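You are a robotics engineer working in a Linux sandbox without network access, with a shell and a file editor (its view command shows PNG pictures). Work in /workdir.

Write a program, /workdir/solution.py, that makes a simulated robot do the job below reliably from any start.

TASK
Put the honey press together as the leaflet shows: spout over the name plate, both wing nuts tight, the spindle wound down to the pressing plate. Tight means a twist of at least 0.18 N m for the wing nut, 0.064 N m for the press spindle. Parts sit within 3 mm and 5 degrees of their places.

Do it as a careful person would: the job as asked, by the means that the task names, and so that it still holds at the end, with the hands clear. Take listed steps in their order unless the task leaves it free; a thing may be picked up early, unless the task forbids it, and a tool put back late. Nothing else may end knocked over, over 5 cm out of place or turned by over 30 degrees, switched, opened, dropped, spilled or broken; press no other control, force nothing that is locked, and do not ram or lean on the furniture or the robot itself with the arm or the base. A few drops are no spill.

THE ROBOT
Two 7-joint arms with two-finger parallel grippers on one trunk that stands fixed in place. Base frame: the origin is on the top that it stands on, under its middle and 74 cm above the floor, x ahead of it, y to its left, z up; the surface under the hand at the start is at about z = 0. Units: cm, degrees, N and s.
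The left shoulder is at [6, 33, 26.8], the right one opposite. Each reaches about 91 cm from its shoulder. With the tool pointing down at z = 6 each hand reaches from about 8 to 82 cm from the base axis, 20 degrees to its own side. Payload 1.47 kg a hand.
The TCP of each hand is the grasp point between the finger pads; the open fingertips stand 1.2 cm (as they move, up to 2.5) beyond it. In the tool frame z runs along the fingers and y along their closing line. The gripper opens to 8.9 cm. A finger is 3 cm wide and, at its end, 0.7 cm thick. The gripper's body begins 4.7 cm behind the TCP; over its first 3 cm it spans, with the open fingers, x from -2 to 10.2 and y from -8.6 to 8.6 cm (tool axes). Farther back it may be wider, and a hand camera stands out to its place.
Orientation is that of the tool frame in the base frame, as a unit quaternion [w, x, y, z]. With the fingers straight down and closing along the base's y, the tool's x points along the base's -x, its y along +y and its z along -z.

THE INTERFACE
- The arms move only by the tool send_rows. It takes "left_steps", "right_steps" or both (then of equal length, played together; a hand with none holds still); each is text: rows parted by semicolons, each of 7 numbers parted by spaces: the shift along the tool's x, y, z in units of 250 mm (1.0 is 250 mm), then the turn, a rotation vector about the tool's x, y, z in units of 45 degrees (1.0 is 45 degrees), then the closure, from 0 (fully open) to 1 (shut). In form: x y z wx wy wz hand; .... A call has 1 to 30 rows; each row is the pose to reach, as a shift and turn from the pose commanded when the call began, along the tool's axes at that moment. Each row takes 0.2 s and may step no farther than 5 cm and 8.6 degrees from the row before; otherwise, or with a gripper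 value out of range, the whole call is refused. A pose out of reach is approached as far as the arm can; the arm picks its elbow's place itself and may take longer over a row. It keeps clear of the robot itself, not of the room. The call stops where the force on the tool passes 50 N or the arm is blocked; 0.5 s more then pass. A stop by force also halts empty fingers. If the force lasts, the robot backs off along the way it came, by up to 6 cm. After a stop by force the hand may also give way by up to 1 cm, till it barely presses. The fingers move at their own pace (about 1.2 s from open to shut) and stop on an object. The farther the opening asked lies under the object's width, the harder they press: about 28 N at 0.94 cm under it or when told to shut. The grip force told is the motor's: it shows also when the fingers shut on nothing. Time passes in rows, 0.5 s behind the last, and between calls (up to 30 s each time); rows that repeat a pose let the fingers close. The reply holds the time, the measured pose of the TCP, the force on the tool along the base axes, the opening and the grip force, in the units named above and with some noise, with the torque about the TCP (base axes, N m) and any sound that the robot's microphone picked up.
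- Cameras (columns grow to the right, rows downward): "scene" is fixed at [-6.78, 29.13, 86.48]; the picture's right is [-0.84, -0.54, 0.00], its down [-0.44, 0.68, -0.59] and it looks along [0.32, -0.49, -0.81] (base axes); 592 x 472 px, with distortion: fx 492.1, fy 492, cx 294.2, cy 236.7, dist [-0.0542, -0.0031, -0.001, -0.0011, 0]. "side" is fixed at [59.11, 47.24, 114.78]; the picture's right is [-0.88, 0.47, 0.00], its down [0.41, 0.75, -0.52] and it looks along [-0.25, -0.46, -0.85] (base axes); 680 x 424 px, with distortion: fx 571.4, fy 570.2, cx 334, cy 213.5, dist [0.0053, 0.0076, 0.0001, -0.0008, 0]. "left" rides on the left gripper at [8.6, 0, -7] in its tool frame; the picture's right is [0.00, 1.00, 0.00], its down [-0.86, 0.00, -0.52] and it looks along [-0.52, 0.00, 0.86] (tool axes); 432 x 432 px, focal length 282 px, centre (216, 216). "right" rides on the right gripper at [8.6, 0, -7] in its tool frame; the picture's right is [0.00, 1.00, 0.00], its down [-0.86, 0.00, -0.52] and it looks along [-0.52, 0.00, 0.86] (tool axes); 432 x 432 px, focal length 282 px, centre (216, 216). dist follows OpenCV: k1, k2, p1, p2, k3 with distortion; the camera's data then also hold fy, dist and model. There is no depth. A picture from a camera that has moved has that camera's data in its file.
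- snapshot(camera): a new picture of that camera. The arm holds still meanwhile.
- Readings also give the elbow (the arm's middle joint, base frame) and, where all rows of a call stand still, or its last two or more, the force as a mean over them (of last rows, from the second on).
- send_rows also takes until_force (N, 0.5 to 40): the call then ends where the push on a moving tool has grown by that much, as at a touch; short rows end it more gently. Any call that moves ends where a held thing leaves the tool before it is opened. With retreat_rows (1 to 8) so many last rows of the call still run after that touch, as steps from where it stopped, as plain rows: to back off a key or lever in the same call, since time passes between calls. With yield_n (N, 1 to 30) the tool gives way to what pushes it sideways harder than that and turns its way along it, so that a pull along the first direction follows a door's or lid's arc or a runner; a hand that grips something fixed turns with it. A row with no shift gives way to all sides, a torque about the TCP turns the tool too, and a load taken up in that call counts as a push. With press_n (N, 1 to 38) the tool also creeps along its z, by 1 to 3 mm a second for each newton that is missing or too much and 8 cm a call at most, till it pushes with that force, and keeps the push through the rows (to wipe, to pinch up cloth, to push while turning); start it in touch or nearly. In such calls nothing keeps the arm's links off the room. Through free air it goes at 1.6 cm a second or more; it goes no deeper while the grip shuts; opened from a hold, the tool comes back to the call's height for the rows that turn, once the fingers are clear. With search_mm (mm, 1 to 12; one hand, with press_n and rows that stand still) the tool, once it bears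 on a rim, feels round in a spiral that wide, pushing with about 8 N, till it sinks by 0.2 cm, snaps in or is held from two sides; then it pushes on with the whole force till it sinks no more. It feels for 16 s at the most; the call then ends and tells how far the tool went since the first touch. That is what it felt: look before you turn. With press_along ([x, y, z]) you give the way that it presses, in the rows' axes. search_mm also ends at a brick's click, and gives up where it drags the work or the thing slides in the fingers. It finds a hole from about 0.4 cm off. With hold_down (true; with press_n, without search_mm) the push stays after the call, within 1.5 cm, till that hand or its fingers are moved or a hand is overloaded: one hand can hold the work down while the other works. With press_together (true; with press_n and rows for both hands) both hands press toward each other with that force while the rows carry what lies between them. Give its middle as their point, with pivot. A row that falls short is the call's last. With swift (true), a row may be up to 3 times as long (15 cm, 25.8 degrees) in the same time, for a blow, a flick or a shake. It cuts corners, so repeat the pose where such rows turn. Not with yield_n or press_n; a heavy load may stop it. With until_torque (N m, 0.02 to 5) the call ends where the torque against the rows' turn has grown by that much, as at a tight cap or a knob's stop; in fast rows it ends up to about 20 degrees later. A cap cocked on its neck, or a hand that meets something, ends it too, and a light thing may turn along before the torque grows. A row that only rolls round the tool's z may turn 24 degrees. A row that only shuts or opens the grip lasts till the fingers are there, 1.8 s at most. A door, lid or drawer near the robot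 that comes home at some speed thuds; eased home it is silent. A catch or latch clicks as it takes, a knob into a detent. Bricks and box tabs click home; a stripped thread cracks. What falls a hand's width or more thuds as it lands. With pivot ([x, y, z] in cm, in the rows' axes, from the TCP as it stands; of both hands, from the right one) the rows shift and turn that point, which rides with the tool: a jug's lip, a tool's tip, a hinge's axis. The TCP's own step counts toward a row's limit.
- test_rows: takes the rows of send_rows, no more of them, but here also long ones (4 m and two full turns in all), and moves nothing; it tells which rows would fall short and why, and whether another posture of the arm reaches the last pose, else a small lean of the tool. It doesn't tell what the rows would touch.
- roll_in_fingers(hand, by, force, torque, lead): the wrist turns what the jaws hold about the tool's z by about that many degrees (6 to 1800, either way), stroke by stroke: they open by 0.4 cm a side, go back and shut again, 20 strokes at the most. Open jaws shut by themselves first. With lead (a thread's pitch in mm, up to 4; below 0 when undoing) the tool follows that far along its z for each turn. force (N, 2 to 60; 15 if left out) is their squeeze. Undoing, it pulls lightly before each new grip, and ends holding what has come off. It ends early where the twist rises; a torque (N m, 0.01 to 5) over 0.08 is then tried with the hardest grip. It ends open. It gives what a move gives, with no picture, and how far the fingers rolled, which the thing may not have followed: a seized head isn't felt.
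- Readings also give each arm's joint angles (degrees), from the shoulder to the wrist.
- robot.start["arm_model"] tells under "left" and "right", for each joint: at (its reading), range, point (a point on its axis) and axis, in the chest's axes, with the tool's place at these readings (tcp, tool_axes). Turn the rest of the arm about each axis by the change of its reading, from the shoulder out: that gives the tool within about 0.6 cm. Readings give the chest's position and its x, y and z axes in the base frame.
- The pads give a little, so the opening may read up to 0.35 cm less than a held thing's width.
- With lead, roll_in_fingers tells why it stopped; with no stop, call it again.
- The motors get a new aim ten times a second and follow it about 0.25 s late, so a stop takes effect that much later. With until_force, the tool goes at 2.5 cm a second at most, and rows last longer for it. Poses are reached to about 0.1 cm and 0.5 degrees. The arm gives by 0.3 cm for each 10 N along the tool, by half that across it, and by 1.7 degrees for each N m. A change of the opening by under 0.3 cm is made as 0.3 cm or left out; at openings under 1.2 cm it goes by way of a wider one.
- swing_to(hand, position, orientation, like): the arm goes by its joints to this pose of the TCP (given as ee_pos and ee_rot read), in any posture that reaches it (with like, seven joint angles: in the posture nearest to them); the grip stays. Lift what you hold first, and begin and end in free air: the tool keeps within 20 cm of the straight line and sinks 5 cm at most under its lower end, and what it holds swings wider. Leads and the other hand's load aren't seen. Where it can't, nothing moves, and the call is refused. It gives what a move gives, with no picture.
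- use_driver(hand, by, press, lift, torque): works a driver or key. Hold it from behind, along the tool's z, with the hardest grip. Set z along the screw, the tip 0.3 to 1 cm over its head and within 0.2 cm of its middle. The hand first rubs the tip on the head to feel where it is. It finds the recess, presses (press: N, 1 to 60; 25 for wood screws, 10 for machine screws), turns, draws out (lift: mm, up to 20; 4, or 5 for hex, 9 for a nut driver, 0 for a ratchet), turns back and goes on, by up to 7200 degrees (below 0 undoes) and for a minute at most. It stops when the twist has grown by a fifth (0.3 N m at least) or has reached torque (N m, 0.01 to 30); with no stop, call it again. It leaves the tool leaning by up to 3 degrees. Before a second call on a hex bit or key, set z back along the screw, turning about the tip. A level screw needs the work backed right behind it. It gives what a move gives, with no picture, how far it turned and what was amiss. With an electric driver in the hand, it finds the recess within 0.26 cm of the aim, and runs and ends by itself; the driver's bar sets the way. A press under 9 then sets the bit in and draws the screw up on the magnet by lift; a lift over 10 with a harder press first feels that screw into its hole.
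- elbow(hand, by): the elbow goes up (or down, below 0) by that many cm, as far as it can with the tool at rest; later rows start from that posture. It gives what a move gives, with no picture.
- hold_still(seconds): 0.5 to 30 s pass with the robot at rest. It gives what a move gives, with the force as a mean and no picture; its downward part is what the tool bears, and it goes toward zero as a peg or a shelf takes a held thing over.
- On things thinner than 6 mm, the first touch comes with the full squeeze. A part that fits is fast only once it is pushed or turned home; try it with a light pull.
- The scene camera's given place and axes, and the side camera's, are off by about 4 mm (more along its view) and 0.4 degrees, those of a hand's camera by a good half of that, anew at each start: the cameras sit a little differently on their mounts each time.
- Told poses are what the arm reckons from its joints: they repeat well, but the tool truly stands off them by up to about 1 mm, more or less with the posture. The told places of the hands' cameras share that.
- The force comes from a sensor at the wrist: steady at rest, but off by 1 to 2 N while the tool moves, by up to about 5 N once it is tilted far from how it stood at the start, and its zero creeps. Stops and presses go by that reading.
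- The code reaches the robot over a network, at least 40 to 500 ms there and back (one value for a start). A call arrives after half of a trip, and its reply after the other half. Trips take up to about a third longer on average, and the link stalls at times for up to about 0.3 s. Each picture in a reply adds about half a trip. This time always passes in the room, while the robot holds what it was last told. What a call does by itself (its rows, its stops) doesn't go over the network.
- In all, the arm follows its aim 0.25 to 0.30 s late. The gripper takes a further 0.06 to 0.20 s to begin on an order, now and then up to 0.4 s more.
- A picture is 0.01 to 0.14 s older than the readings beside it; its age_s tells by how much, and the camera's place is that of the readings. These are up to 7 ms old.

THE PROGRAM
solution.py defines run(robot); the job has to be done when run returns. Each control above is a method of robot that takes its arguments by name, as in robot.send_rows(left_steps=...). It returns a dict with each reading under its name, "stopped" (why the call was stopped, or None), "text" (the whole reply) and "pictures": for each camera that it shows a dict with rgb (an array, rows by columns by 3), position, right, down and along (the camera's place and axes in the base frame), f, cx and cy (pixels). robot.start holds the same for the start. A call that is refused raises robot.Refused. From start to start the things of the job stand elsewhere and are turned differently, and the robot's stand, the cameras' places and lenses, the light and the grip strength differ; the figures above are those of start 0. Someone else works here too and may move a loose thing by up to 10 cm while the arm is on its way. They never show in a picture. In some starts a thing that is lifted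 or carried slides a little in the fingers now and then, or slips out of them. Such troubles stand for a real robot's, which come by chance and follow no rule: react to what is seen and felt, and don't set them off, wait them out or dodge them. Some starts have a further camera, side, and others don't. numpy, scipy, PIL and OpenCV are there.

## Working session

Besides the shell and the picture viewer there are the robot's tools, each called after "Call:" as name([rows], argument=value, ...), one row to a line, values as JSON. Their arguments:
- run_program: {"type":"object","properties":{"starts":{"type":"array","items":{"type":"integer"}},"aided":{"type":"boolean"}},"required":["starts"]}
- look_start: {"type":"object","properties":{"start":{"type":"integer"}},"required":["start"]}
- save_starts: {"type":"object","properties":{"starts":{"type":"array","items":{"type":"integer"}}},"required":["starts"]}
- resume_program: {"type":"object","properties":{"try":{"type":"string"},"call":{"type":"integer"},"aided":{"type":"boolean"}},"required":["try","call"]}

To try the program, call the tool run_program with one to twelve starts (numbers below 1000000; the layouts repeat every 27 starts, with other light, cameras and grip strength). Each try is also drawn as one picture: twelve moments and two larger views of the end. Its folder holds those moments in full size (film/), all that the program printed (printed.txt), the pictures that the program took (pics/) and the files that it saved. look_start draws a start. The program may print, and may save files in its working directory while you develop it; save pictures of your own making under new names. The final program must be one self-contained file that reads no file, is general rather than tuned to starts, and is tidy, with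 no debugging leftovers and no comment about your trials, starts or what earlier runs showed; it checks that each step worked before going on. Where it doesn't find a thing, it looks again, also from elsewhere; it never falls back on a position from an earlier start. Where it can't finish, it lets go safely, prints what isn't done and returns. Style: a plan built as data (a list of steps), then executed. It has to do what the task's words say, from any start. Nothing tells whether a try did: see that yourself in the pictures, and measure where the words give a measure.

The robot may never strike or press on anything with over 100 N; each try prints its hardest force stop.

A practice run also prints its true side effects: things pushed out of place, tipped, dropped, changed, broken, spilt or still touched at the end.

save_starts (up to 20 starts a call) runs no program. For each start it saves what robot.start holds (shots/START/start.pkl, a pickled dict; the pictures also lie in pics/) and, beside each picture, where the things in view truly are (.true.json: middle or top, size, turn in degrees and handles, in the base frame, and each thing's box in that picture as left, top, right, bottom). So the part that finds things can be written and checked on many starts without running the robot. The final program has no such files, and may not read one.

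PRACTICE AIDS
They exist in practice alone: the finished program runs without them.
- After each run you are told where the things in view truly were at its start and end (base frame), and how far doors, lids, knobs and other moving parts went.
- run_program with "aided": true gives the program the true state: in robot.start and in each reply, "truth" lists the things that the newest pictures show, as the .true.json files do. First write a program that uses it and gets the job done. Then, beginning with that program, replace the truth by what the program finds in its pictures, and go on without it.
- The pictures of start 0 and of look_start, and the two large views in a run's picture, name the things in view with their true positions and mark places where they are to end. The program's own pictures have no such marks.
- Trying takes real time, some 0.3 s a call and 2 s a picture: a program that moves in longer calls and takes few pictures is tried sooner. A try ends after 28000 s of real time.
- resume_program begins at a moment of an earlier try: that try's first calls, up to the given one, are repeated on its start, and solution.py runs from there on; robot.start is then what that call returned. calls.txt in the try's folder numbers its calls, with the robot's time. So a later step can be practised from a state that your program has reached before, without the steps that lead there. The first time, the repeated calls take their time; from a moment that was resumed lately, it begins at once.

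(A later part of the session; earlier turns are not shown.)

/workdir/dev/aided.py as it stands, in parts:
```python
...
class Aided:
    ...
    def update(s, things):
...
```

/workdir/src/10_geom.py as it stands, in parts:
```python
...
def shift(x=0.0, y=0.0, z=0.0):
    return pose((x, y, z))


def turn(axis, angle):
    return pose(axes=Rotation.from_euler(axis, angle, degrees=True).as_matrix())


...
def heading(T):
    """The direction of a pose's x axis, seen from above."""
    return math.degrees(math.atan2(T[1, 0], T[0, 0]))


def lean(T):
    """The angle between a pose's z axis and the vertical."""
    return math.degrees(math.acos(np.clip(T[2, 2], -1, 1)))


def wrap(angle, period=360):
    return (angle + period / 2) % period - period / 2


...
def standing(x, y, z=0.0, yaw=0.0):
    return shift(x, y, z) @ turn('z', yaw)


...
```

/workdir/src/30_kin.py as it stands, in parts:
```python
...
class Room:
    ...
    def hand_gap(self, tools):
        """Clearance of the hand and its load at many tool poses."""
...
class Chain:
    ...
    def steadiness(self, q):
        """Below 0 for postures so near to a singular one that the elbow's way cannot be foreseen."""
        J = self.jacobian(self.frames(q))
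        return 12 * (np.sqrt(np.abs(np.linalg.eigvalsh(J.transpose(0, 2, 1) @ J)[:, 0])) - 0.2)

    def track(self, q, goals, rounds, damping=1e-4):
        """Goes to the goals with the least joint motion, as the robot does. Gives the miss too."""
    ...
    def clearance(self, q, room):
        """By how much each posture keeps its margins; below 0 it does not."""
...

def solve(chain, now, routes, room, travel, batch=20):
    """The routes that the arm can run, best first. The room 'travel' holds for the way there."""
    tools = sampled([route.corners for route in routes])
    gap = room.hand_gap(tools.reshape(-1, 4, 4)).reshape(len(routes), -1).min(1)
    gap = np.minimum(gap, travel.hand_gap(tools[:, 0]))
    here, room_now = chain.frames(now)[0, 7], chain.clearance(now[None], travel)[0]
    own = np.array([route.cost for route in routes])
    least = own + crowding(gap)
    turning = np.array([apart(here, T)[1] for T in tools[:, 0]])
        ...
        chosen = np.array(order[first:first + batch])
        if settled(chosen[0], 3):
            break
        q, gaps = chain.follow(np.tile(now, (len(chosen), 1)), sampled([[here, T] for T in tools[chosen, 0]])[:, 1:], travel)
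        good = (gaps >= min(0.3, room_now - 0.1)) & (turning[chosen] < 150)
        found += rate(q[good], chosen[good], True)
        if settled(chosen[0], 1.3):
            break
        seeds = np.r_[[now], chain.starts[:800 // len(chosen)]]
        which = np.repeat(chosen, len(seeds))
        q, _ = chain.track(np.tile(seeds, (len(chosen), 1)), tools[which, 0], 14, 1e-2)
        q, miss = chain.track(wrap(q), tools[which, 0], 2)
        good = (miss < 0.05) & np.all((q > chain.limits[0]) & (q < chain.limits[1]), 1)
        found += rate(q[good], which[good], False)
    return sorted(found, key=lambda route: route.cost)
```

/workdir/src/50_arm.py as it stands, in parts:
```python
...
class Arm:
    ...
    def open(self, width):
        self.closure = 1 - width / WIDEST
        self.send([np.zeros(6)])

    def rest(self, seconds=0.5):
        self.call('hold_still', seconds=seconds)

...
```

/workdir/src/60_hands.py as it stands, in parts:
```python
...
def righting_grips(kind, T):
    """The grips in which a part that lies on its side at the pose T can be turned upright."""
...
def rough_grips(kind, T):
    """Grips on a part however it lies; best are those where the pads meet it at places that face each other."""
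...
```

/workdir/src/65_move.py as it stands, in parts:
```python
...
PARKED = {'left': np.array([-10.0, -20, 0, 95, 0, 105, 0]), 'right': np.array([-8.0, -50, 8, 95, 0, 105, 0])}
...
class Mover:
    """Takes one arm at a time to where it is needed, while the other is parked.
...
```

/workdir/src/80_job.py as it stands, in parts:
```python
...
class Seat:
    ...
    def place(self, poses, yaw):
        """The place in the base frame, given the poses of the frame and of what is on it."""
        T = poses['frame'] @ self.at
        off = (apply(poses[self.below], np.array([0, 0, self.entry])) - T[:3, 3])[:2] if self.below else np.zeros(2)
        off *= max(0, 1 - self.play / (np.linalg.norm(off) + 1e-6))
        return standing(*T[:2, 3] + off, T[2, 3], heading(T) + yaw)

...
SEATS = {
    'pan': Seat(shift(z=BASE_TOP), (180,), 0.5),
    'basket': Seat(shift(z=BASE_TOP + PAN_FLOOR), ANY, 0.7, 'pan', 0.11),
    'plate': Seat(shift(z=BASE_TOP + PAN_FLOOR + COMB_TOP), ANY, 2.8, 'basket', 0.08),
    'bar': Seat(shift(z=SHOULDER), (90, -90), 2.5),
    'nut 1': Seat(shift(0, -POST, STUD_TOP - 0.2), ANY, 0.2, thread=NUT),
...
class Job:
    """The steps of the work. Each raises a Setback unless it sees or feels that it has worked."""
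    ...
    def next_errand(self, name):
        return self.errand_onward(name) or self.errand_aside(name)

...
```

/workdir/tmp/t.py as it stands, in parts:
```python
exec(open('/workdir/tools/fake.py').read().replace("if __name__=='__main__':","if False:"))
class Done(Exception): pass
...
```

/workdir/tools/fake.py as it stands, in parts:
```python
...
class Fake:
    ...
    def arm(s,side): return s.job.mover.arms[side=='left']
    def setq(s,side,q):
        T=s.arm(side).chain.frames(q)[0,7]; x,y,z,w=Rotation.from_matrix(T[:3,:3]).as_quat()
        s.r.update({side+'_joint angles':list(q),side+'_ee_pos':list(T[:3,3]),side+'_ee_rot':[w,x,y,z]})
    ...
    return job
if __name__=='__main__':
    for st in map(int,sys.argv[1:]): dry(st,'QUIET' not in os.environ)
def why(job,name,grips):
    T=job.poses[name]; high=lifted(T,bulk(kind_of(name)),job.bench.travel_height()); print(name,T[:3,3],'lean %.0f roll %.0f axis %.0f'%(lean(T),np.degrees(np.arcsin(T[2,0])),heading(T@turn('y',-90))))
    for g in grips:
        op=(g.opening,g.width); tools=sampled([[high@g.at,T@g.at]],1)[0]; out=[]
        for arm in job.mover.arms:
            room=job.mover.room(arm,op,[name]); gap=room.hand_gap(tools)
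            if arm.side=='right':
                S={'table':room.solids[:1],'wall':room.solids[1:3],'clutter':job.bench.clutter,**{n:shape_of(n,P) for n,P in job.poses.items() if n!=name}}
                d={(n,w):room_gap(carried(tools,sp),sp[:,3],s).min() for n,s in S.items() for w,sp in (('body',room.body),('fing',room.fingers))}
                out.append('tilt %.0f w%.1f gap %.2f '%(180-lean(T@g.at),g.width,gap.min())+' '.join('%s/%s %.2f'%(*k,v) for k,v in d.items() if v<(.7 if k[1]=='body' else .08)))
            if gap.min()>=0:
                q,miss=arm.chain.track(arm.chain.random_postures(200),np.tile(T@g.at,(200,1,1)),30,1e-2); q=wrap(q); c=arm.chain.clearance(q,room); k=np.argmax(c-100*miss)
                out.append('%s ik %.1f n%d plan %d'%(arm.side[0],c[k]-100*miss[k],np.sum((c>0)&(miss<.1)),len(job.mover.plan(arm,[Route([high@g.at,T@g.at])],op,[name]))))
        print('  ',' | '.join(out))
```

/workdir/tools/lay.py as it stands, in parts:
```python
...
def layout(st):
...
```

```bash
cd /workdir && cat src/10_geom.py src/40_vision.py; cat tools/lay.py
```

```text
"""Assembles the honey press as its leaflet shows.

The hand cameras find the parts, whose models are fitted to the edges in the pictures. A model
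of the arms chooses grips and postures that keep clear of the room. The job is the list PLAN at
the end of this file; every step is checked by a look, or by the twist felt, before the next.
Lengths are in cm, angles in degrees, poses are 4 x 4 matrices in the base frame.
"""
import contextlib
import copy
import itertools
import math
from dataclasses import dataclass, replace

import cv2
import numpy as np
from scipy import ndimage
from scipy.sparse.csgraph import dijkstra
from scipy.spatial.transform import Rotation


class Setback(Exception):
    """A step did not work out this time and may be tried again."""


# ---------------------------------------------------------------------------- poses

def pose(position=(0, 0, 0), axes=None):
    T = np.eye(4)
    T[:3, 3] = position
    if axes is not None:
        T[:3, :3] = axes
    return T


def shift(x=0.0, y=0.0, z=0.0):
    return pose((x, y, z))


def turn(axis, angle):
    return pose(axes=Rotation.from_euler(axis, angle, degrees=True).as_matrix())


def nudge(v):
    """The pose given by a shift v[:3] and a rotation vector v[3:6]."""
    return pose(v[:3], cv2.Rodrigues(np.radians(np.array(v[3:6], float)))[0])


def inverse(T):
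    return pose(-T[:3, :3].T @ T[:3, 3], T[:3, :3].T)


def apply(T, points):
    return points @ T[:3, :3].T + T[:3, 3]


def difference(A, B):
    """The shift and rotation vector that lead from A to B, along A's axes."""
    D = inverse(A) @ B
    return np.r_[D[:3, 3], Rotation.from_matrix(D[:3, :3]).as_rotvec(degrees=True)]


def apart(A, B):
    """Distance and angle between two poses."""
    v = difference(A, B)
    return np.linalg.norm(v[:3]), np.linalg.norm(v[3:])


def heading(T):
    """The direction of a pose's x axis, seen from above."""
    return math.degrees(math.atan2(T[1, 0], T[0, 0]))


def lean(T):
    """The angle between a pose's z axis and the vertical."""
    return math.degrees(math.acos(np.clip(T[2, 2], -1, 1)))


def wrap(angle, period=360):
    return (angle + period / 2) % period - period / 2


def unit(v):
    return v / np.maximum(np.linalg.norm(v, axis=-1, keepdims=True), 1e-9)


def standing(x, y, z=0.0, yaw=0.0):
    return shift(x, y, z) @ turn('z', yaw)


def levelled(T, z):
    return standing(*T[:2, 3], z, heading(T))


def circle(radius, count):
    angles = np.linspace(0, 2 * np.pi, count, endpoint=False)
    return radius * np.c_[np.cos(angles), np.sin(angles)]


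DOWN = turn('y', 180)


# ---------------------------------------------------------------------------- solids

class Solid:
    """A convex prism or a tube along its own z. It serves for clearance, sight and edges.

    Its colour is the one seen from above. Without foot, the edges at its lower end do not show.
    """

    def __init__(self, span, outline=None, radius=None, bore=0.0, at=None, colour=None, foot=True):
        self.span, self.radius, self.bore, self.colour, self.foot = span, radius, bore, colour, foot
        self.outline = None if outline is None else np.array(outline, float)
        self.normals = np.array([[0, 0, -1.0], [0, 0, 1.0]])
        self.offsets = np.array([-span[0], span[1]], float)
        if outline is not None:
            side = np.roll(self.outline, -1, 0) - self.outline
            out = unit(np.c_[side[:, 1], -side[:, 0]])
            out *= np.sign(np.sum(out * (self.outline - self.outline.mean(0)), 1))[:, None]
            self.normals = np.r_[self.normals, np.c_[out, np.zeros(len(out))]]
            self.offsets = np.r_[self.offsets, np.sum(out * self.outline, 1)]
        self.at = np.eye(4)
        self.corners = np.array([(x, y, z) for x, y in (circle(radius, 16) if outline is None else outline) for z in span])
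        self.move(self.at if at is None else at)

    def move(self, T):
        self.at, self.corners = T @ self.at, apply(T, self.corners)
        self.bounds = np.array([self.corners.min(0), self.corners.max(0)])
        return self

    def placed(self, T):
        return copy.copy(self).move(T)

    def distance(self, points):
        """Signed distance of points from the surface; never too large."""
        local = self.at[:3, :3].T @ (points.reshape(-1, 3) - self.at[:3, 3]).T
        along = np.maximum(self.span[0] - local[2], local[2] - self.span[1])
        if self.outline is None:
            across = np.sqrt(local[0] ** 2 + local[1] ** 2)
            across = np.maximum(across - self.radius, self.bore - across if self.bore else -np.inf)
        else:
            across = (self.normals[2:] @ local - self.offsets[2:, None]).max(0)
        outside = np.sqrt(np.maximum(along, 0) ** 2 + np.maximum(across, 0) ** 2)
        return (outside + np.minimum(np.maximum(along, across), 0)).reshape(points.shape[:-1])

    def hides(self, eye, points):
        """Which of the points the solid hides from the eye."""
        back = inverse(self.at)
        eye = apply(back, eye)
        ray = apply(back, points) - eye
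        slope = ray @ self.normals.T
        t = (self.offsets - 0.01 - self.normals @ eye) / np.where(np.abs(slope) < 1e-9, 1e-9, slope)
        enter = np.where(slope <= -1e-9, t, 0).max(1)
        leave = np.where(slope > -1e-9, t, 1).min(1)
        hollow = 0
        if self.outline is None:
            a, b = np.sum(ray[:, :2] ** 2, 1) + 1e-12, ray[:, :2] @ eye[:2]

            def chord(radius):
                half = np.sqrt(np.maximum(b * b - a * (eye[:2] @ eye[:2] - radius ** 2), 0))
                return np.maximum(enter, (-b - half) / a), np.minimum(leave, (half - b) / a)

            enter, leave = chord(self.radius - 0.02)
            if self.bore:
                first, last = chord(self.bore + 0.02)
                hollow = np.maximum(last - first, 0)
        return (leave - enter - hollow) * np.linalg.norm(ray, axis=1) > 0.01

    def edges(self, eye, step):
        """Points on the edges and on the contour seen from the eye, and their tangents."""
        lines, points, tangents = [], [], []
        ends = self.span if self.foot else self.span[1:]
        ex, ey, _ = apply(inverse(self.at), eye)
        if self.outline is None:
            for radius, z in itertools.product({self.radius, self.bore} - {0}, ends):
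                x, y = circle(1, max(12, int(2 * np.pi * radius / step))).T
                points.append(np.c_[radius * x, radius * y, np.full(len(x), z)])
                tangents.append(np.c_[-y, x, 0 * x])
            if math.hypot(ex, ey) > self.radius:
                for side in (-1, 1):
                    a = math.atan2(ey, ex) + side * math.acos(self.radius / math.hypot(ex, ey))
                    lines.append([(self.radius * math.cos(a), self.radius * math.sin(a), z) for z in self.span])
        else:
            facing = self.normals[2:, :2] @ (ex, ey) > self.offsets[2:]
            sharp = (facing != np.roll(facing, 1)) | (len(facing) == 4)
            for a, b, shows in zip(self.outline, np.roll(self.outline, -1, 0), sharp):
                lines += [[(*a, z), (*b, z)] for z in ends] + [[(*a, z) for z in self.span]] * int(shows)
        for a, b in np.array(lines, float).reshape(-1, 2, 3):
            count = int(np.linalg.norm(b - a) / step + 0.5)
            points.append(a + (b - a) * ((np.arange(count) + 0.5) / max(count, 1))[:, None])
            tangents.append(np.tile(unit(b - a), (count, 1)))
        return apply(self.at, np.concatenate(points)), np.concatenate(tangents) @ self.at[:3, :3].T


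def box(xs, ys, zs, **more):
    return Solid(zs, [(xs[0], ys[0]), (xs[1], ys[0]), (xs[1], ys[1]), (xs[0], ys[1])], **more)


def tube(radius, span, bore=0.0, **more):
    return Solid(span, radius=radius, bore=bore, **more)


def placed(solids, T):
    return [solid.placed(T) for solid in solids]


def concealed(eye, points, solids):
    """Which of the points some solid hides from the eye."""
    hidden = np.zeros(len(points), bool)
    line = np.linspace(eye, points.mean(0), 12)
    slack = np.linalg.norm(line[1] - line[0]) + np.linspace(0, np.linalg.norm(points - line[-1], axis=1).max(), 12)
    for solid in solids:
        if np.any(solid.distance(line) < slack):
            hidden |= solid.hides(eye, points)
    return hidden


# ---------------------------------------------------------------------------- pictures

def pick_up(image, pixels):
    """The image's values at an array of pixel places, which has three axes."""
    pixels = np.float32(pixels)
    return cv2.remap(image, pixels[..., 0], pixels[..., 1], cv2.INTER_LINEAR, borderMode=cv2.BORDER_REPLICATE)


def ramp(value, low, high):
    return np.clip((value - low) / (high - low), 0, 1)


def sort_colours(rgb):
    """How well each pixel matches each colour, judged against the green of the table."""
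    red, green, blue = np.log(cv2.GaussianBlur(rgb, (0, 0), 0.8) + 8).transpose(2, 0, 1)
    a, b = red - green, blue - green
    greenish = (np.abs(a + b + 0.27) < 0.13) & (np.abs(a) < 0.25)
    a, b, light = (v - np.median(v[greenish] if greenish.any() else v) for v in (a, b, green))
    table = ramp(a + b, 0.14, 0.08) * ramp(b, -0.22, -0.12) * ramp(np.exp(red) - 8, 248, 238)
    grey = (1 - table) * ramp(a, 0.28, 0.2) * ramp(b, -0.1, -0.03)
    amber = ramp(b, -0.24, -0.4)
    wood = ramp(a, 0.14, 0.2) * ramp(b, -0.04, -0.1) * (1 - amber)
    return {'other': 1 - table, 'grey': grey, 'black': grey * ramp(light, -0.15, -0.45), 'amber': amber,
            'wood': wood, 'yellow': amber + wood, 'red': ramp(a, 0.2, 0.35) * ramp(b, -0.18, -0.08)}


def stencil(shape, outlines):
    """A mask that is 1 within the hull of each set of pixel places."""
    mask = np.zeros(shape, np.uint8)
    for outline in outlines:
        cv2.fillConvexPoly(mask, cv2.convexHull(np.int32(np.clip(outline, -3000, 3000) * 16)), 1, shift=4)
    return mask


class View:
    """A picture from a hand camera, with the place that it was taken from."""

    def __init__(self, picture, arm):
        self.arm = arm
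        self.rgb = np.float32(picture['rgb'])
        axes = Rotation.from_matrix(np.array([picture['right'], picture['down'], picture['along']]).T).as_matrix()
        self.told = pose(picture['position'], axes)
        self.tool = self.told @ inverse(CAMERA)
        self.focal, self.middle = picture['f'], np.array([picture['cx'], picture['cy']]) - 0.5
        self.size = np.array(self.rgb.shape[1::-1])
        smooth = cv2.GaussianBlur(self.rgb, (0, 0), 0.6)
        smooth /= np.median(smooth.reshape(-1, 3), 0).clip(70)
        self.contrast = smooth @ np.float32([[0.2, 0.9, 0.3], [0.3, -0.9, 0.3], [0.15, 0, -0.6]])
        self.grain = 1.2 * np.median(np.linalg.norm(np.diff(self.contrast, axis=0), axis=2))
        self.colours = sort_colours(self.rgb)
        self.hand = placed(hand_solids(arm.opening), self.tool)
        self.clear = 1 - np.float32(stencil(self.rgb.shape[:2], [self.project(solid.corners) for solid in self.hand]))

    @property
    def camera(self):
        return self.told @ nudge(self.arm.mount)

    def pixels(self, points):
        """Where points given in the camera's frame show."""
        return self.focal * points[..., :2] / np.maximum(points[..., 2:], 0.5) + self.middle

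    def project(self, points):
        return self.pixels(apply(inverse(self.camera), points))

    def inside(self, pixels, rim=2):
        return np.all((pixels > rim) & (pixels < self.size - 1 - rim), -1)

    def sees(self, points, others=()):
        """Which of the points are in the picture and not hidden."""
        seen = apply(inverse(self.camera), points)
        return self.inside(self.pixels(seen), 4) & (seen[:, 2] > 2) & ~concealed(self.camera[:3, 3], points, [*others, *self.hand])

    def outline(self, solids, T, others=(), step=5):
        """Visible edge points of solids at T (camera frame): in their frame, as pixels, their normals."""
        eye = inverse(T)[:3, 3]
        spacing = step * max(np.linalg.norm(eye), 8) / self.focal
        points, tangents = map(np.concatenate, zip(*[solid.edges(eye, spacing) for solid in solids]))
        keep = self.sees(apply(self.camera @ T, points), others)
        for solid in solids:
            keep[keep] = ~solid.hides(eye, points[keep])
        pixels = self.pixels(apply(T, points[keep]))
        along = unit(self.pixels(apply(T, points[keep] + 0.01 * tangents[keep])) - pixels)
        return points[keep], pixels, along[:, ::-1] * [1, -1]

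    def crossings(self, pixels, normals, reach):
        """The four clearest edges on each normal: how far off they lie, and how clear they are (0 to 1)."""
        steps = np.arange(-reach - 2, reach + 2.01, 0.5)
        line = pixels[:, None] + normals[:, None] * steps[:, None]
        aside = (normals[:, ::-1] * [1, -1])[:, None]
        profile = sum(pick_up(self.contrast, line + k * aside) for k in (-2, -1, 0, 1, 2)) / 5
        strength = np.linalg.norm(profile[:, 2:] - profile[:, :-2], axis=2)
        before, here, after = strength[:, :-2], strength[:, 1:-1], strength[:, 2:]
        offsets = steps[2:-2] + np.clip(0.25 * (before - after) / np.minimum(before - 2 * here + after, -1e-6), -0.5, 0.5)
        above = np.where((here >= before) & (here > after), np.maximum(here - self.grain, 0), 0)
        best = np.argsort(-above, 1)[:, :4]
        above = np.take_along_axis(above, best, 1)
        return np.take_along_axis(offsets, best, 1), above / (above + 0.015 + 0.25 * above[:, :1])


@dataclass
class Fit:
    values: np.ndarray
    support: float      # how well the model's visible edges lie on edges of the pictures, 0 to 0.8
    count: int
    pose: np.ndarray = None
    score: float = 1.0  # how well the colours match, where they were looked at


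def fit_edges(sights, leeway, reaches):
    """Finds the values that lay models on the edges of pictures.

    A sight is (view, solids, place, others): place(values) is the solids' pose in the camera's
    frame, and others may hide them. leeway tells how far from zero each value is likely to be.
    """
    leeway = np.array(leeway, float)
    values = np.zeros(len(leeway))
    for reach in reaches:
        found = []
        for view, solids, place, others in sights:
            points, pixels, normals = view.outline(solids, place(values), others)
            if len(points) > 3:
                moved = [view.pixels(apply(place(values + step), points)) - pixels for step in np.diag(leeway) * 1e-3]
                found.append((np.sum(np.array(moved) * normals, 2).T * 1e3, *view.crossings(pixels, normals, reach)))
        if not found:
            return Fit(values, 0.0, 0)
        slope, offsets, clearness = map(np.concatenate, zip(*found))
        step = np.zeros(len(leeway))
        for scale in np.geomspace(reach * 0.6, max(0.6, reach * 0.2), 12):
            misses = offsets - (slope @ step)[:, None]
            belief = clearness * np.exp(-0.5 * (misses / scale) ** 2)
            weight = belief / (belief.sum(1, keepdims=True) + 0.25) / (2 * scale) ** 2
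            matrix = slope.T @ (slope * weight.sum(1)[:, None]) + np.eye(len(leeway))
            step += 1.6 ** (scale > 1) * np.linalg.solve(matrix, slope.T @ np.sum(weight * misses, 1) - values / leeway - step)
        values = values + step * leeway
    support = np.mean(np.max(clearness * np.exp(-(misses / 1.2) ** 2), 1))
    return Fit(values, support, len(slope))


def fit_pose(views, solids, guess, leeway, reaches=(8, 4, 2), others=(), held=False):
    """Refines a pose, given in the base frame or, if held, in the tool's.

    leeway has six values: shifts and turns along the guess's own axes.
    """
    def sight(view):
        start = inverse(view.camera) @ (view.tool @ guess if held else guess)
        return view, solids, lambda values: start @ nudge(values), others

    fit = fit_edges([sight(view) for view in views], np.maximum(leeway, 1e-4), reaches)
    fit.pose = guess @ nudge(fit.values)
    return fit

# offline layouts for the planner
exec(open('/workdir/tools/dv.py').read())
import pickle
class NoRobot:
    class Refused(Exception): pass
    def __init__(s,st): s.start=pickle.load(open(f'/workdir/shots/{st}/start.pkl','rb'))
def layout(st):
    b=Bench(); W=true_world(truth(st))
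    for k,L in W.items():
        for i,T in enumerate(L): b.poses[k if k!='nut' else f'nut {i+1}']=T
    b.poses.update({n:T for (k,n),T in pickle.load(open('/workdir/tmp/fitted.pkl','rb')).items() if k==st})
    x,y=b.poses['frame'][:2,3]
    b.corner=np.array([x+39.5,y-37.5])
    b.clutter=[tube(t['size'][0]/2,(0,t['size'][2]),at=shift(*t['centre'][:2])) for t in truth(st) if t['name'] not in NAMES]
    m=Mover(NoRobot(st),b)
    return b,m
def setq(arm,q):
    T=arm.chain.frames(np.array(q,float))[0,7]; x,y,z,w=Rotation.from_matrix(T[:3,:3]).as_quat()
    arm.readings.update({arm.side+'_joint angles':list(q),arm.side+'_ee_pos':list(T[:3,3]),arm.side+'_ee_rot':[w,x,y,z]})
```

```bash
cd /workdir && cat > tmp/nut12.py <<'EOF'
src=open('/workdir/tools/fake.py').read().replace("if __name__=='__main__':","if False:")
exec(src)
def setup(st):
    r=Fake(st); job=r.job=Job(r); r.true,_=layout(st); r.out=[]; r.step='x'
    for a in job.mover.arms: r.setq(a.side,PARKED[a.side]); a.rest(); a.aim=a.tool
    job.bench.corner=r.true.corner.copy(); job.poses.update({k:v.copy() for k,v in r.true.poses.items()}); job.bench.clutter=r.true.clutter; job.scout.calibrated=set(job.mover.arms)
    return job
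if __name__=='__main__':
    job=setup(12); print({n:T[:3,3] for n,T in job.poses.items()})
    for n in ('pan','basket','plate','bar','nut 1'): job.poses[n]=SEATS[n].place(job.poses,SEATS[n].yaws[0])
    for h in range(0,360,30):
        t0=time.time()
        T=standing(12.1,-25.5,0,h)@shift(0,1.1,0.9)@turn('x',90)@turn('z',18.5); job.poses['nut 2']=T
        e=job.next_errand('nut 2')
        print(h, 'axis %.0f'%heading(T@turn('y',-90)), e and (e.arm.side, round(e.cost,1), round(e.sequel,1), e.grip.rough, lean(e.stages[-1])), '%.0fs'%(time.time()-t0),flush=True)
        if not e and h%90==0: why(job,'nut 2',righting_grips('nut',T))
EOF
OMP_NUM_THREADS=1 python3 tmp/nut12.py 2>&1 | cut -c1-220
```

```text
{'pan': array([16.41, 17.79,  0.  ]), 'basket': array([ 23.6, -40.9,   0. ]), 'plate': array([ 38. , -34.9,   0. ]), 'bar': array([14.3, -8.6,  0. ]), 'nut 1': array([ 47.4 , -42.06,   0.92]), 'nut 2': array([ 10.85, -22
0 axis -90 None 5s
nut 2 [ 12.1 -24.4   0.9] lean 90 roll 18 axis -90
Traceback (most recent call last):
  File "/workdir/tmp/nut12.py", line 16, in <module>
    if not e and h%90==0: why(job,'nut 2',righting_grips('nut',T))
                          ~~~^^^^^^^^^^^^^^^^^^^^^^^^^^^^^^^^^^^^^
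  File "<string>", line 89, in why
  File "<string>", line 344, in room_gap
ValueError: axes don't match array
```

```bash
cd /workdir && cat > tmp/nut12b.py <<'EOF'
exec(open('/workdir/tmp/nut12.py').read().replace("if __name__=='__main__':","if False:"))
job=setup(12)
for n in ('pan','basket','plate','bar','nut 1'): job.poses[n]=SEATS[n].place(job.poses,SEATS[n].yaws[0])
_plan=Mover.plan
def plan(s,arm,routes,*a,**k):
    r=_plan(s,arm,routes,*a,**k)
    if routes: print('   plan',arm.side,len(routes),'->',len(r))
    return r
Mover.plan=plan
for h in range(0,360,45):
    t0=time.time()
    T=standing(12.1,-25.5,0,h)@shift(0,1.1,0.9)@turn('x',90)@turn('z',18.5); job.poses['nut 2']=T
    e=job.next_errand('nut 2')
    print(h, 'axis %.0f'%heading(T@turn('y',-90)), e and (e.arm.side, round(e.cost,1), round(e.sequel,1), e.grip.rough, lean(e.stages[-1])), '%.0fs'%(time.time()-t0),flush=True)
EOF
OMP_NUM_THREADS=1 python3 tmp/nut12b.py 2>&1 | cut -c1-220 | head -90
```

```text
   plan right 1 -> 0
   plan right 1 -> 0
   plan right 3 -> 0
   plan right 10 -> 0
   plan right 18 -> 1
   plan right 22 -> 0
   plan right 15 -> 0
   plan right 15 -> 0
   plan right 107 -> 0
   plan left 2 -> 0
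   plan left 1 -> 0
0 axis -90 None 5s
   plan right 1 -> 0
   plan right 1 -> 0
   plan right 3 -> 0
   plan right 10 -> 0
   plan right 14 -> 0
   plan right 20 -> 0
   plan right 19 -> 0
   plan right 18 -> 0
45 axis -45 None 3s
   plan right 1 -> 0
   plan right 1 -> 0
   plan right 3 -> 0
   plan right 12 -> 0
   plan right 17 -> 8
   plan right 26 -> 2
   plan right 20 -> 0
   plan right 18 -> 0
   plan right 124 -> 23
   plan right 123 -> 0
   plan right 1 -> 24
   plan right 118 -> 6
90 axis -0 ('right', np.float64(14.3), np.float64(15.4), True, 89.99999999999999) 10s
   plan right 1 -> 0
   plan right 1 -> 0
   plan right 3 -> 0
   plan right 28 -> 1
   plan right 26 -> 1
   plan right 20 -> 0
   plan right 16 -> 0
   plan right 123 -> 0
   plan right 123 -> 0
135 axis 45 None 6s
   plan right 1 -> 0
   plan right 1 -> 0
   plan right 3 -> 0
   plan right 9 -> 0
   plan right 17 -> 0
   plan right 24 -> 0
   plan right 18 -> 0
   plan right 16 -> 0
180 axis 90 None 3s
   plan right 1 -> 0
   plan right 1 -> 0
   plan right 3 -> 0
   plan right 8 -> 0
   plan right 19 -> 0
   plan right 23 -> 0
   plan right 19 -> 0
   plan right 18 -> 0
225 axis 135 None 3s
   plan right 1 -> 0
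   plan right 1 -> 0
   plan right 3 -> 0
   plan right 6 -> 0
   plan right 21 -> 0
   plan right 26 -> 0
   plan right 20 -> 0
   plan right 18 -> 0
270 axis 180 None 3s
   plan right 1 -> 0
   plan right 1 -> 0
   plan right 3 -> 0
   plan right 6 -> 0
   plan right 22 -> 0
   plan right 26 -> 0
   plan right 19 -> 0
   plan right 14 -> 0
315 axis -135 None 3s
```

```bash
cd /workdir && cat > tmp/nut12c.py <<'EOF'
exec(open('/workdir/tmp/nut12.py').read().replace("if __name__=='__main__':","if False:"))
job=setup(12)
if len(sys.argv)>1:
  for n in ('pan','basket','plate','bar','nut 1'): job.poses[n]=SEATS[n].place(job.poses,SEATS[n].yaws[0])
for h in range(0,360,60):
    T=standing(12.1,-25.5,0,h)@shift(0,1.1,0.9)@turn('x',90)@turn('z',18.5); job.poses['nut 2']=T
    G=sorted(righting_grips('nut',T)+rough_grips('nut',T),key=lambda g:g.cost); seen=set(); G=[g for g in G if not (g.at[:3,:3].tobytes() in seen or seen.add(g.at[:3,:3].tobytes()))]
    for arm in job.mover.arms:
        out=[]
        for up in (0,5,10,19):
            ok=[]
            for g in G:
                room=job.mover.room(arm,(g.opening,g.width),['nut 2']); P=shift(z=up)@T@g.at
                if room.hand_gap(P[None])[0]<0: continue
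                q,miss=arm.chain.track(arm.chain.starts[:60],np.tile(P,(60,1,1)),16,1e-2); q,miss=arm.chain.track(wrap(q),np.tile(P,(60,1,1)),2); c=np.where(miss<.05,arm.chain.clearance(q,room),-9); s=arm.chain.steadiness(q)
                ok.append((c.max(),np.minimum(c,s).max()))
            ok=np.array(ok).reshape(-1,2); out.append('up%d: %d/%d/%d'%(up,len(ok),np.sum(ok[:,0]>0),np.sum(ok[:,1]>0)))
        print(h,len(G),arm.side,out,flush=True)
EOF
(OMP_NUM_THREADS=1 python3 tmp/nut12c.py > tmp/a.txt 2>&1 &  OMP_NUM_THREADS=1 python3 tmp/nut12c.py b > tmp/b.txt 2>&1; wait); cat tmp/a.txt; echo built; cat tmp/b.txt
```

```text
0 79 right ['up0: 74/15/14', 'up5: 76/17/16', 'up10: 78/12/12', 'up19: 79/20/20']
0 79 left ['up0: 18/7/7', 'up5: 1/1/1', 'up10: 0/0/0', 'up19: 0/0/0']
60 79 right ['up0: 77/17/16', 'up5: 79/23/22', 'up10: 79/16/16', 'up19: 79/16/16']
60 79 left ['up0: 21/15/15', 'up5: 1/1/1', 'up10: 0/0/0', 'up19: 0/0/0']
120 79 right ['up0: 73/7/7', 'up5: 78/12/12', 'up10: 79/12/12', 'up19: 79/8/8']
120 79 left ['up0: 11/8/8', 'up5: 0/0/0', 'up10: 0/0/0', 'up19: 0/0/0']
180 79 right ['up0: 76/7/6', 'up5: 77/8/8', 'up10: 79/9/9', 'up19: 79/11/11']
180 79 left ['up0: 9/6/6', 'up5: 0/0/0', 'up10: 0/0/0', 'up19: 0/0/0']
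240 79 right ['up0: 77/4/4', 'up5: 79/11/11', 'up10: 79/11/11', 'up19: 79/11/11']
240 79 left ['up0: 11/8/8', 'up5: 0/0/0', 'up10: 0/0/0', 'up19: 0/0/0']
300 79 right ['up0: 73/6/5', 'up5: 77/8/8', 'up10: 79/11/11', 'up19: 79/9/9']
300 79 left ['up0: 10/6/6', 'up5: 0/0/0', 'up10: 0/0/0', 'up19: 0/0/0']
built
Traceback (most recent call last):
  File "/workdir/tmp/nut12c.py", line 1, in <module>
    exec(open('/workdir/tmp/nut12.py').read().replace("if __name__=='__main__':","if False:"))
    ~~~~^^^^^^^^^^^^^^^^^^^^^^^^^^^^^^^^^^^^^^^^^^^^^^^^^^^^^^^^^^^^^^^^^^^^^^^^^^^^^^^^^^^^^^
  File "<string>", line 2, in <module>
  File "<string>", line 80, in <module>
ValueError: invalid literal for int() with base 10: 'b'
```

```bash
cd /workdir && cat > tmp/nut12d.py <<'EOF'
exec(open('/workdir/tmp/nut12.py').read().replace("if __name__=='__main__':","if False:").replace("exec(src)","exec(src.replace('__main__','x'))"))
s=open('/workdir/src/30_kin.py').read(); s=s[s.index('def solve'):].replace('800 // len(chosen)','%s'%os.environ['N']); exec(s)
job=setup(12)
if os.environ['B']=='1':
  for n in ('pan','basket','plate','bar','nut 1'): job.poses[n]=SEATS[n].place(job.poses,SEATS[n].yaws[0])
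_plan=Mover.plan; P=[]
def plan(s,arm,routes,*a,**k):
    r=_plan(s,arm,routes,*a,**k)
    if routes: P.append('%s%d>%d'%(arm.side[0],len(routes),len(r)))
    return r
Mover.plan=plan
for h in range(0,360,45):
    t0=time.time(); P.clear()
    T=standing(12.1,-25.5,0,h)@shift(0,1.1,0.9)@turn('x',90)@turn('z',18.5); job.poses['nut 2']=T
    e=job.next_errand('nut 2')
    print(h, e and (e.arm.side, round(float(e.cost),1), round(float(e.sequel),1), e.grip.rough), '%.0fs'%(time.time()-t0),' '.join(P),flush=True)
EOF
export OMP_NUM_THREADS=1; (N=200 B=0 python3 tmp/nut12d.py > tmp/a.txt 2>&1 &  N=200 B=1 python3 tmp/nut12d.py > tmp/b.txt 2>&1; wait); cat tmp/a.txt; echo built; cat tmp/b.txt
```

```text
0 ('right', 30.6, 10.0, True) 12s r1>0 r1>0 r3>0 r10>0 r18>2 r23>0 r18>0 r18>0 r61>2 r1>24 r114>57
45 ('right', 19.4, 9.3, True) 17s r1>0 r1>0 r3>0 r12>0 r14>0 r25>0 r20>0 r18>3 r95>2 r81>4 r1>74 r120>438
90 ('right', 16.4, 9.7, True) 30s r1>0 r1>0 r3>0 r12>0 r17>22 r26>3 r19>0 r17>0 r89>85 r95>0 r95>1 r83>0 r1>1 r109>12
135 ('right', 32.5, 11.7, True) 43s r1>0 r1>0 r3>0 r25>3 r25>3 r20>0 r16>0 r80>8 r94>0 r25>3 r25>3 r20>0 r16>0 r80>5 r94>0 r1>0 l1>0 r25>3 r25>3 r20>0 r16>0 r80>2 r94>0 r1>1 r108>5
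180 ('right', 25.1, 11.0, True) 9s r1>0 r1>0 r3>0 r10>0 r17>0 r25>0 r20>0 r18>3 r83>6 r1>1 r108>5
225 None 5s r1>0 r1>0 r3>0 r11>0 r20>0 r25>0 r20>0 r18>0
270 ('right', 21.3, 11.2, True) 26s r1>0 r1>0 r3>0 r6>1 r22>2 r26>0 r18>0 r16>0 r83>2 r93>8 r1>0 r6>1 r22>2 r26>0 r18>0 r16>0 r83>1 r93>10 r1>1 r127>235
315 None 4s r1>0 r1>0 r3>0 r5>0 r21>0 r22>0 r19>0 r15>0
built
0 ('right', 17.7, 60.0, True) 47s r1>0 r1>0 r3>0 r10>0 r18>4 r22>0 r15>0 r15>0 r107>1 r1>0 r10>0 r18>4 r22>0 r15>0 r15>0 r107>1 r1>0 r10>0 r18>4 r22>0 r15>0 r15>0 r107>1 r1>0 r10>0 r18>4 r22>0 r15>0 r15>0 r107>1 r1>0 r10>0 r18>4 r22>0 r15>0 r15>0 r107>1 r1>0
45 ('right', 25.0, 11.8, True) 22s r1>0 r1>0 r3>0 r10>0 r14>0 r20>0 r19>0 r18>2 r126>1 r112>1 r1>90 r107>100
90 ('right', 14.3, 12.5, True) 29s r1>0 r1>0 r3>0 r12>0 r17>21 r26>3 r20>0 r18>0 r124>72 r121>0 r123>0 r115>0 r1>24 r118>5
135 ('right', 28.0, 13.4, True) 53s r1>0 r1>0 r3>0 r28>2 r26>3 r20>0 r16>0 r123>6 r123>0 r1>1 r119>0 r28>2 r26>3 r20>0 r16>0 r123>5 r123>0 r28>2 r26>3 r20>0 r16>0 r123>1 r123>0 r1>55 r120>1
180 ('right', 20.0, 60.0, True) 79s r1>0 r1>0 r3>0 r9>0 r17>0 r24>0 r18>0 r16>3 r127>10 r1>0 l1>0 r9>0 r17>0 r24>0 r18>0 r16>3 r127>3 r1>78 r111>0 l1>0 r9>0 r17>0 r24>0 r18>0 r16>3 r127>3 r1>0 l1>0 r9>0 r17>0 r24>0 r18>0 r16>3 r127>4 r1>72 r112>0 l1>0 r9>0 r17>0 r24>0 r18>0 r16>3 r127>6 r1>0 l1>0
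225 None 5s r1>0 r1>0 r3>0 r8>0 r19>0 r23>0 r19>0 r18>0
270 None 11s r1>0 r1>0 r3>0 r6>0 r21>2 r26>0 r20>0 r18>0 r108>0
315 None 5s r1>0 r1>0 r3>0 r6>0 r22>0 r26>0 r19>0 r14>0
```

```bash
cd /workdir && cat dev/aid.py | cut -c1-260; sed -n 60,120p dev/trace.py | cut -c1-260; cat tools/lg.sh tools/show.py tools/state.py | cut -c1-240
```

```text
# ---- development helpers
import pickle, time, re
np.set_printoptions(precision=2, suppress=True, linewidth=170)
import builtins
def log(*a):
    with open('log.txt', 'a') as f: builtins.print(*a, file=f)
class Spy:
    """Logs calls and stores pictures with readings."""
    def __init__(s, robot):
        s._r = robot; s.start = robot.start; s.Refused = robot.Refused; s.n = 0; s.last = dict(robot.start); s.tag = ''; s.quiet = False; s.extra = {}
    def __getattr__(s, fn):
        def f(**kw):
            try: r = getattr(s._r, fn)(**kw); s.n += 1
            except s.Refused as e:
                log('REFUSED after #%d' % s.n, fn, str(e)[:90], {k: np.round(v, 1) if isinstance(v, list) else str(v)[:60] for k, v in kw.items()}, s.last.get(kw.get('hand', 'right') + '_joint angles')); raise
            s.last.update({k: v for k, v in r.items() if k != 'pictures'})
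            if fn == 'snapshot':
                pickle.dump({'pic': r['pictures'][kw['camera']], 'tag': s.tag, 'cam': kw['camera'], 'extra': s.extra, 'reply': {k: v for k, v in s.last.items() if k not in ('pictures', 'arm_model')}}, open('s%04d_%s.pkl' % (s.n, s.tag), 'wb'))
                return r
            side = kw.get('hand') or ('left' if 'left_steps' in kw else 'right')
            odd = [l for l in r['text'].split('\n') if l and not re.match(r'(time|left_|right_|chest|stops so far|hardest press|(left|right) joints allow)', l)]
            opts = {k: v for k, v in kw.items() if 'steps' not in k and k not in ('position', 'orientation', 'like', 'hand')}
            if 'time' in r and (not s.quiet or odd or r['stopped']):
                log('  #%d t%.0f %s %s %s p%s F%s T%s w%.2f g%.0f' % (s.n, r['time'], fn, side[0], opts or '', r[side + '_ee_pos'], r[side + '_force'], r[side + '_ft_torque'], r[side + '_gripper_width'], r[side + '_grasp_force']),
                      ('dq %.1f' % np.abs(np.array(kw['like']) - r[side + '_joint angles']).max()) if 'like' in kw else '', ('STOP ' + str(r['stopped'])[:75]) if r['stopped'] else '', ' | '.join(l for l in odd if l != r['stopped']), ('q%s' % r[side + '_joint a
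            return r
        return f
NAMES = {'drip pan': 'pan', 'comb basket': 'basket', 'pressing plate': 'plate', 'cross bar': 'bar', 'wing nut': 'nut', 'press spindle': 'spindle', 'spindle rest': 'rest', 'honey press frame': 'frame', 'honey press leaflet': 'leaflet'}
def true_pose(t):
    k = NAMES[t['name']]; c = t['centre']; yaw = t['yaw']
    if k == 'frame': return standing(c[0], c[1], 0, yaw + 90)
    if k == 'leaflet': return standing(c[0], c[1], 0, yaw + 90)
    if k == 'pan': return standing(c[0], c[1], c[2] - 1.5, yaw - 90) @ shift(-1.5)
    return standing(*c, yaw) @ turn('x', t['tilt']) @ shift(z=-t['size'][2] / 2)
def true_world(things):
    W = {}
    for t in things:
        if t['name'] in NAMES: W.setdefault(NAMES[t['name']], []).append(true_pose(t))
    return W
Arm.picture = picture
_init = Job.__init__
def init(self, robot):
    _init(self, robot); SPY.job = self
Job.__init__ = init
def run(robot):
    global SPY
    SPY = Spy(robot); SPY.depth = 0; SPY.fits = []
    try: _run(SPY)
    except Exception:
        log(traceback.format_exc()); print(traceback.format_exc()[-600:])
    print('calls', SPY.n, 'cpu %.0f' % time.process_time())
#!/bin/bash
# condensed log: run, width, further lines to leave out
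grep -v '^  #' /workdir/runs/$1/log.txt | grep -v "^>\|^!!!\|    found\|    corner\|    mount\|    press\|    below\|sits .* False${3:+\\|$3}" | sed 's/sups \[\([0-9.]*\)[^]]*\]/sup \1/; s/^    //; s/  */ /g; s/\[ /[/g; s/ \]/]/g' | cut -c1
exec(open('/workdir/tools/dv.py').read())
def show(run,ns,out='tmp/m.png',size=432,cols=3,over=True):
    ims=[]
    for n in ns:
        v=views(run,'s%04d*'%n)[0]; e=v.d['extra']; v.arm.mount=e['mount']; items=[]
        if over:
            if e['held']: items.append((SHAPES[kind_of(e['held'])],v.tool@e['load']))
            items+=[(SHAPES[kind_of(k)],T) for k,T in e['poses'].items() if k!=e['held'] and k!='leaflet']
        im=overlay(v,items,size,crop=False); cv2.putText(im,str(n),(5,20),0,.6,(255,255,255),2); ims.append(im)
    while len(ims)%cols: ims.append(0*ims[0])
    cv2.imwrite(out,np.vstack([np.hstack(ims[i:i+cols]) for i in range(0,len(ims),cols)]))
if __name__=='__main__':
    show(sys.argv[1],[int(a) for a in sys.argv[2:] if a!='-'],over='-' not in sys.argv)
# rebuilds a Job from a snapshot of a run, on the kinematic fake robot
import sys; _argv=sys.argv; sys.argv=sys.argv[:1]
exec(open('/workdir/tools/fake.py').read().replace("if __name__=='__main__':","if False:"))
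sys.argv=_argv
def state(run,n):
    f=[f for f in sorted(glob.glob(f'/workdir/runs/{run}/s*.pkl')) if int(os.path.basename(f)[1:5])<=n][-1]
    d=pickle.load(open(f,'rb')); e=d['extra']; st=int(run.split('start')[1])%27
    r=Fake(st); r.r.update({k:v for k,v in d['reply'].items() if k.startswith(('left_','right_'))}); r.start.update(r.r); job=r.job=Job(r); r.true,_=layout(st); r.step=''; r.out=[]; r.width=d['reply'][d['cam']+'_gripper_width']
    job.poses.update(e['poses']); job.bench.corner=e['corner']; job.scout.mounted=set(e['mounted']); job.bench.clutter=[tube(r_,(0,h),at=shift(*c)) for c,r_,h in e['tubes']] if 'tubes' in e else r.true.clutter; job.scout.calibrated=set(job.
    arm=job.mover.arms[d['cam']=='left']; arm.held,arm.load=e['held'],e['load']
    if arm.held: arm.grip=Grip(**e['grip']) if e.get('grip') else Grip(inverse(arm.load),arm.opening,arm.opening+1.5)
    return job,arm
```

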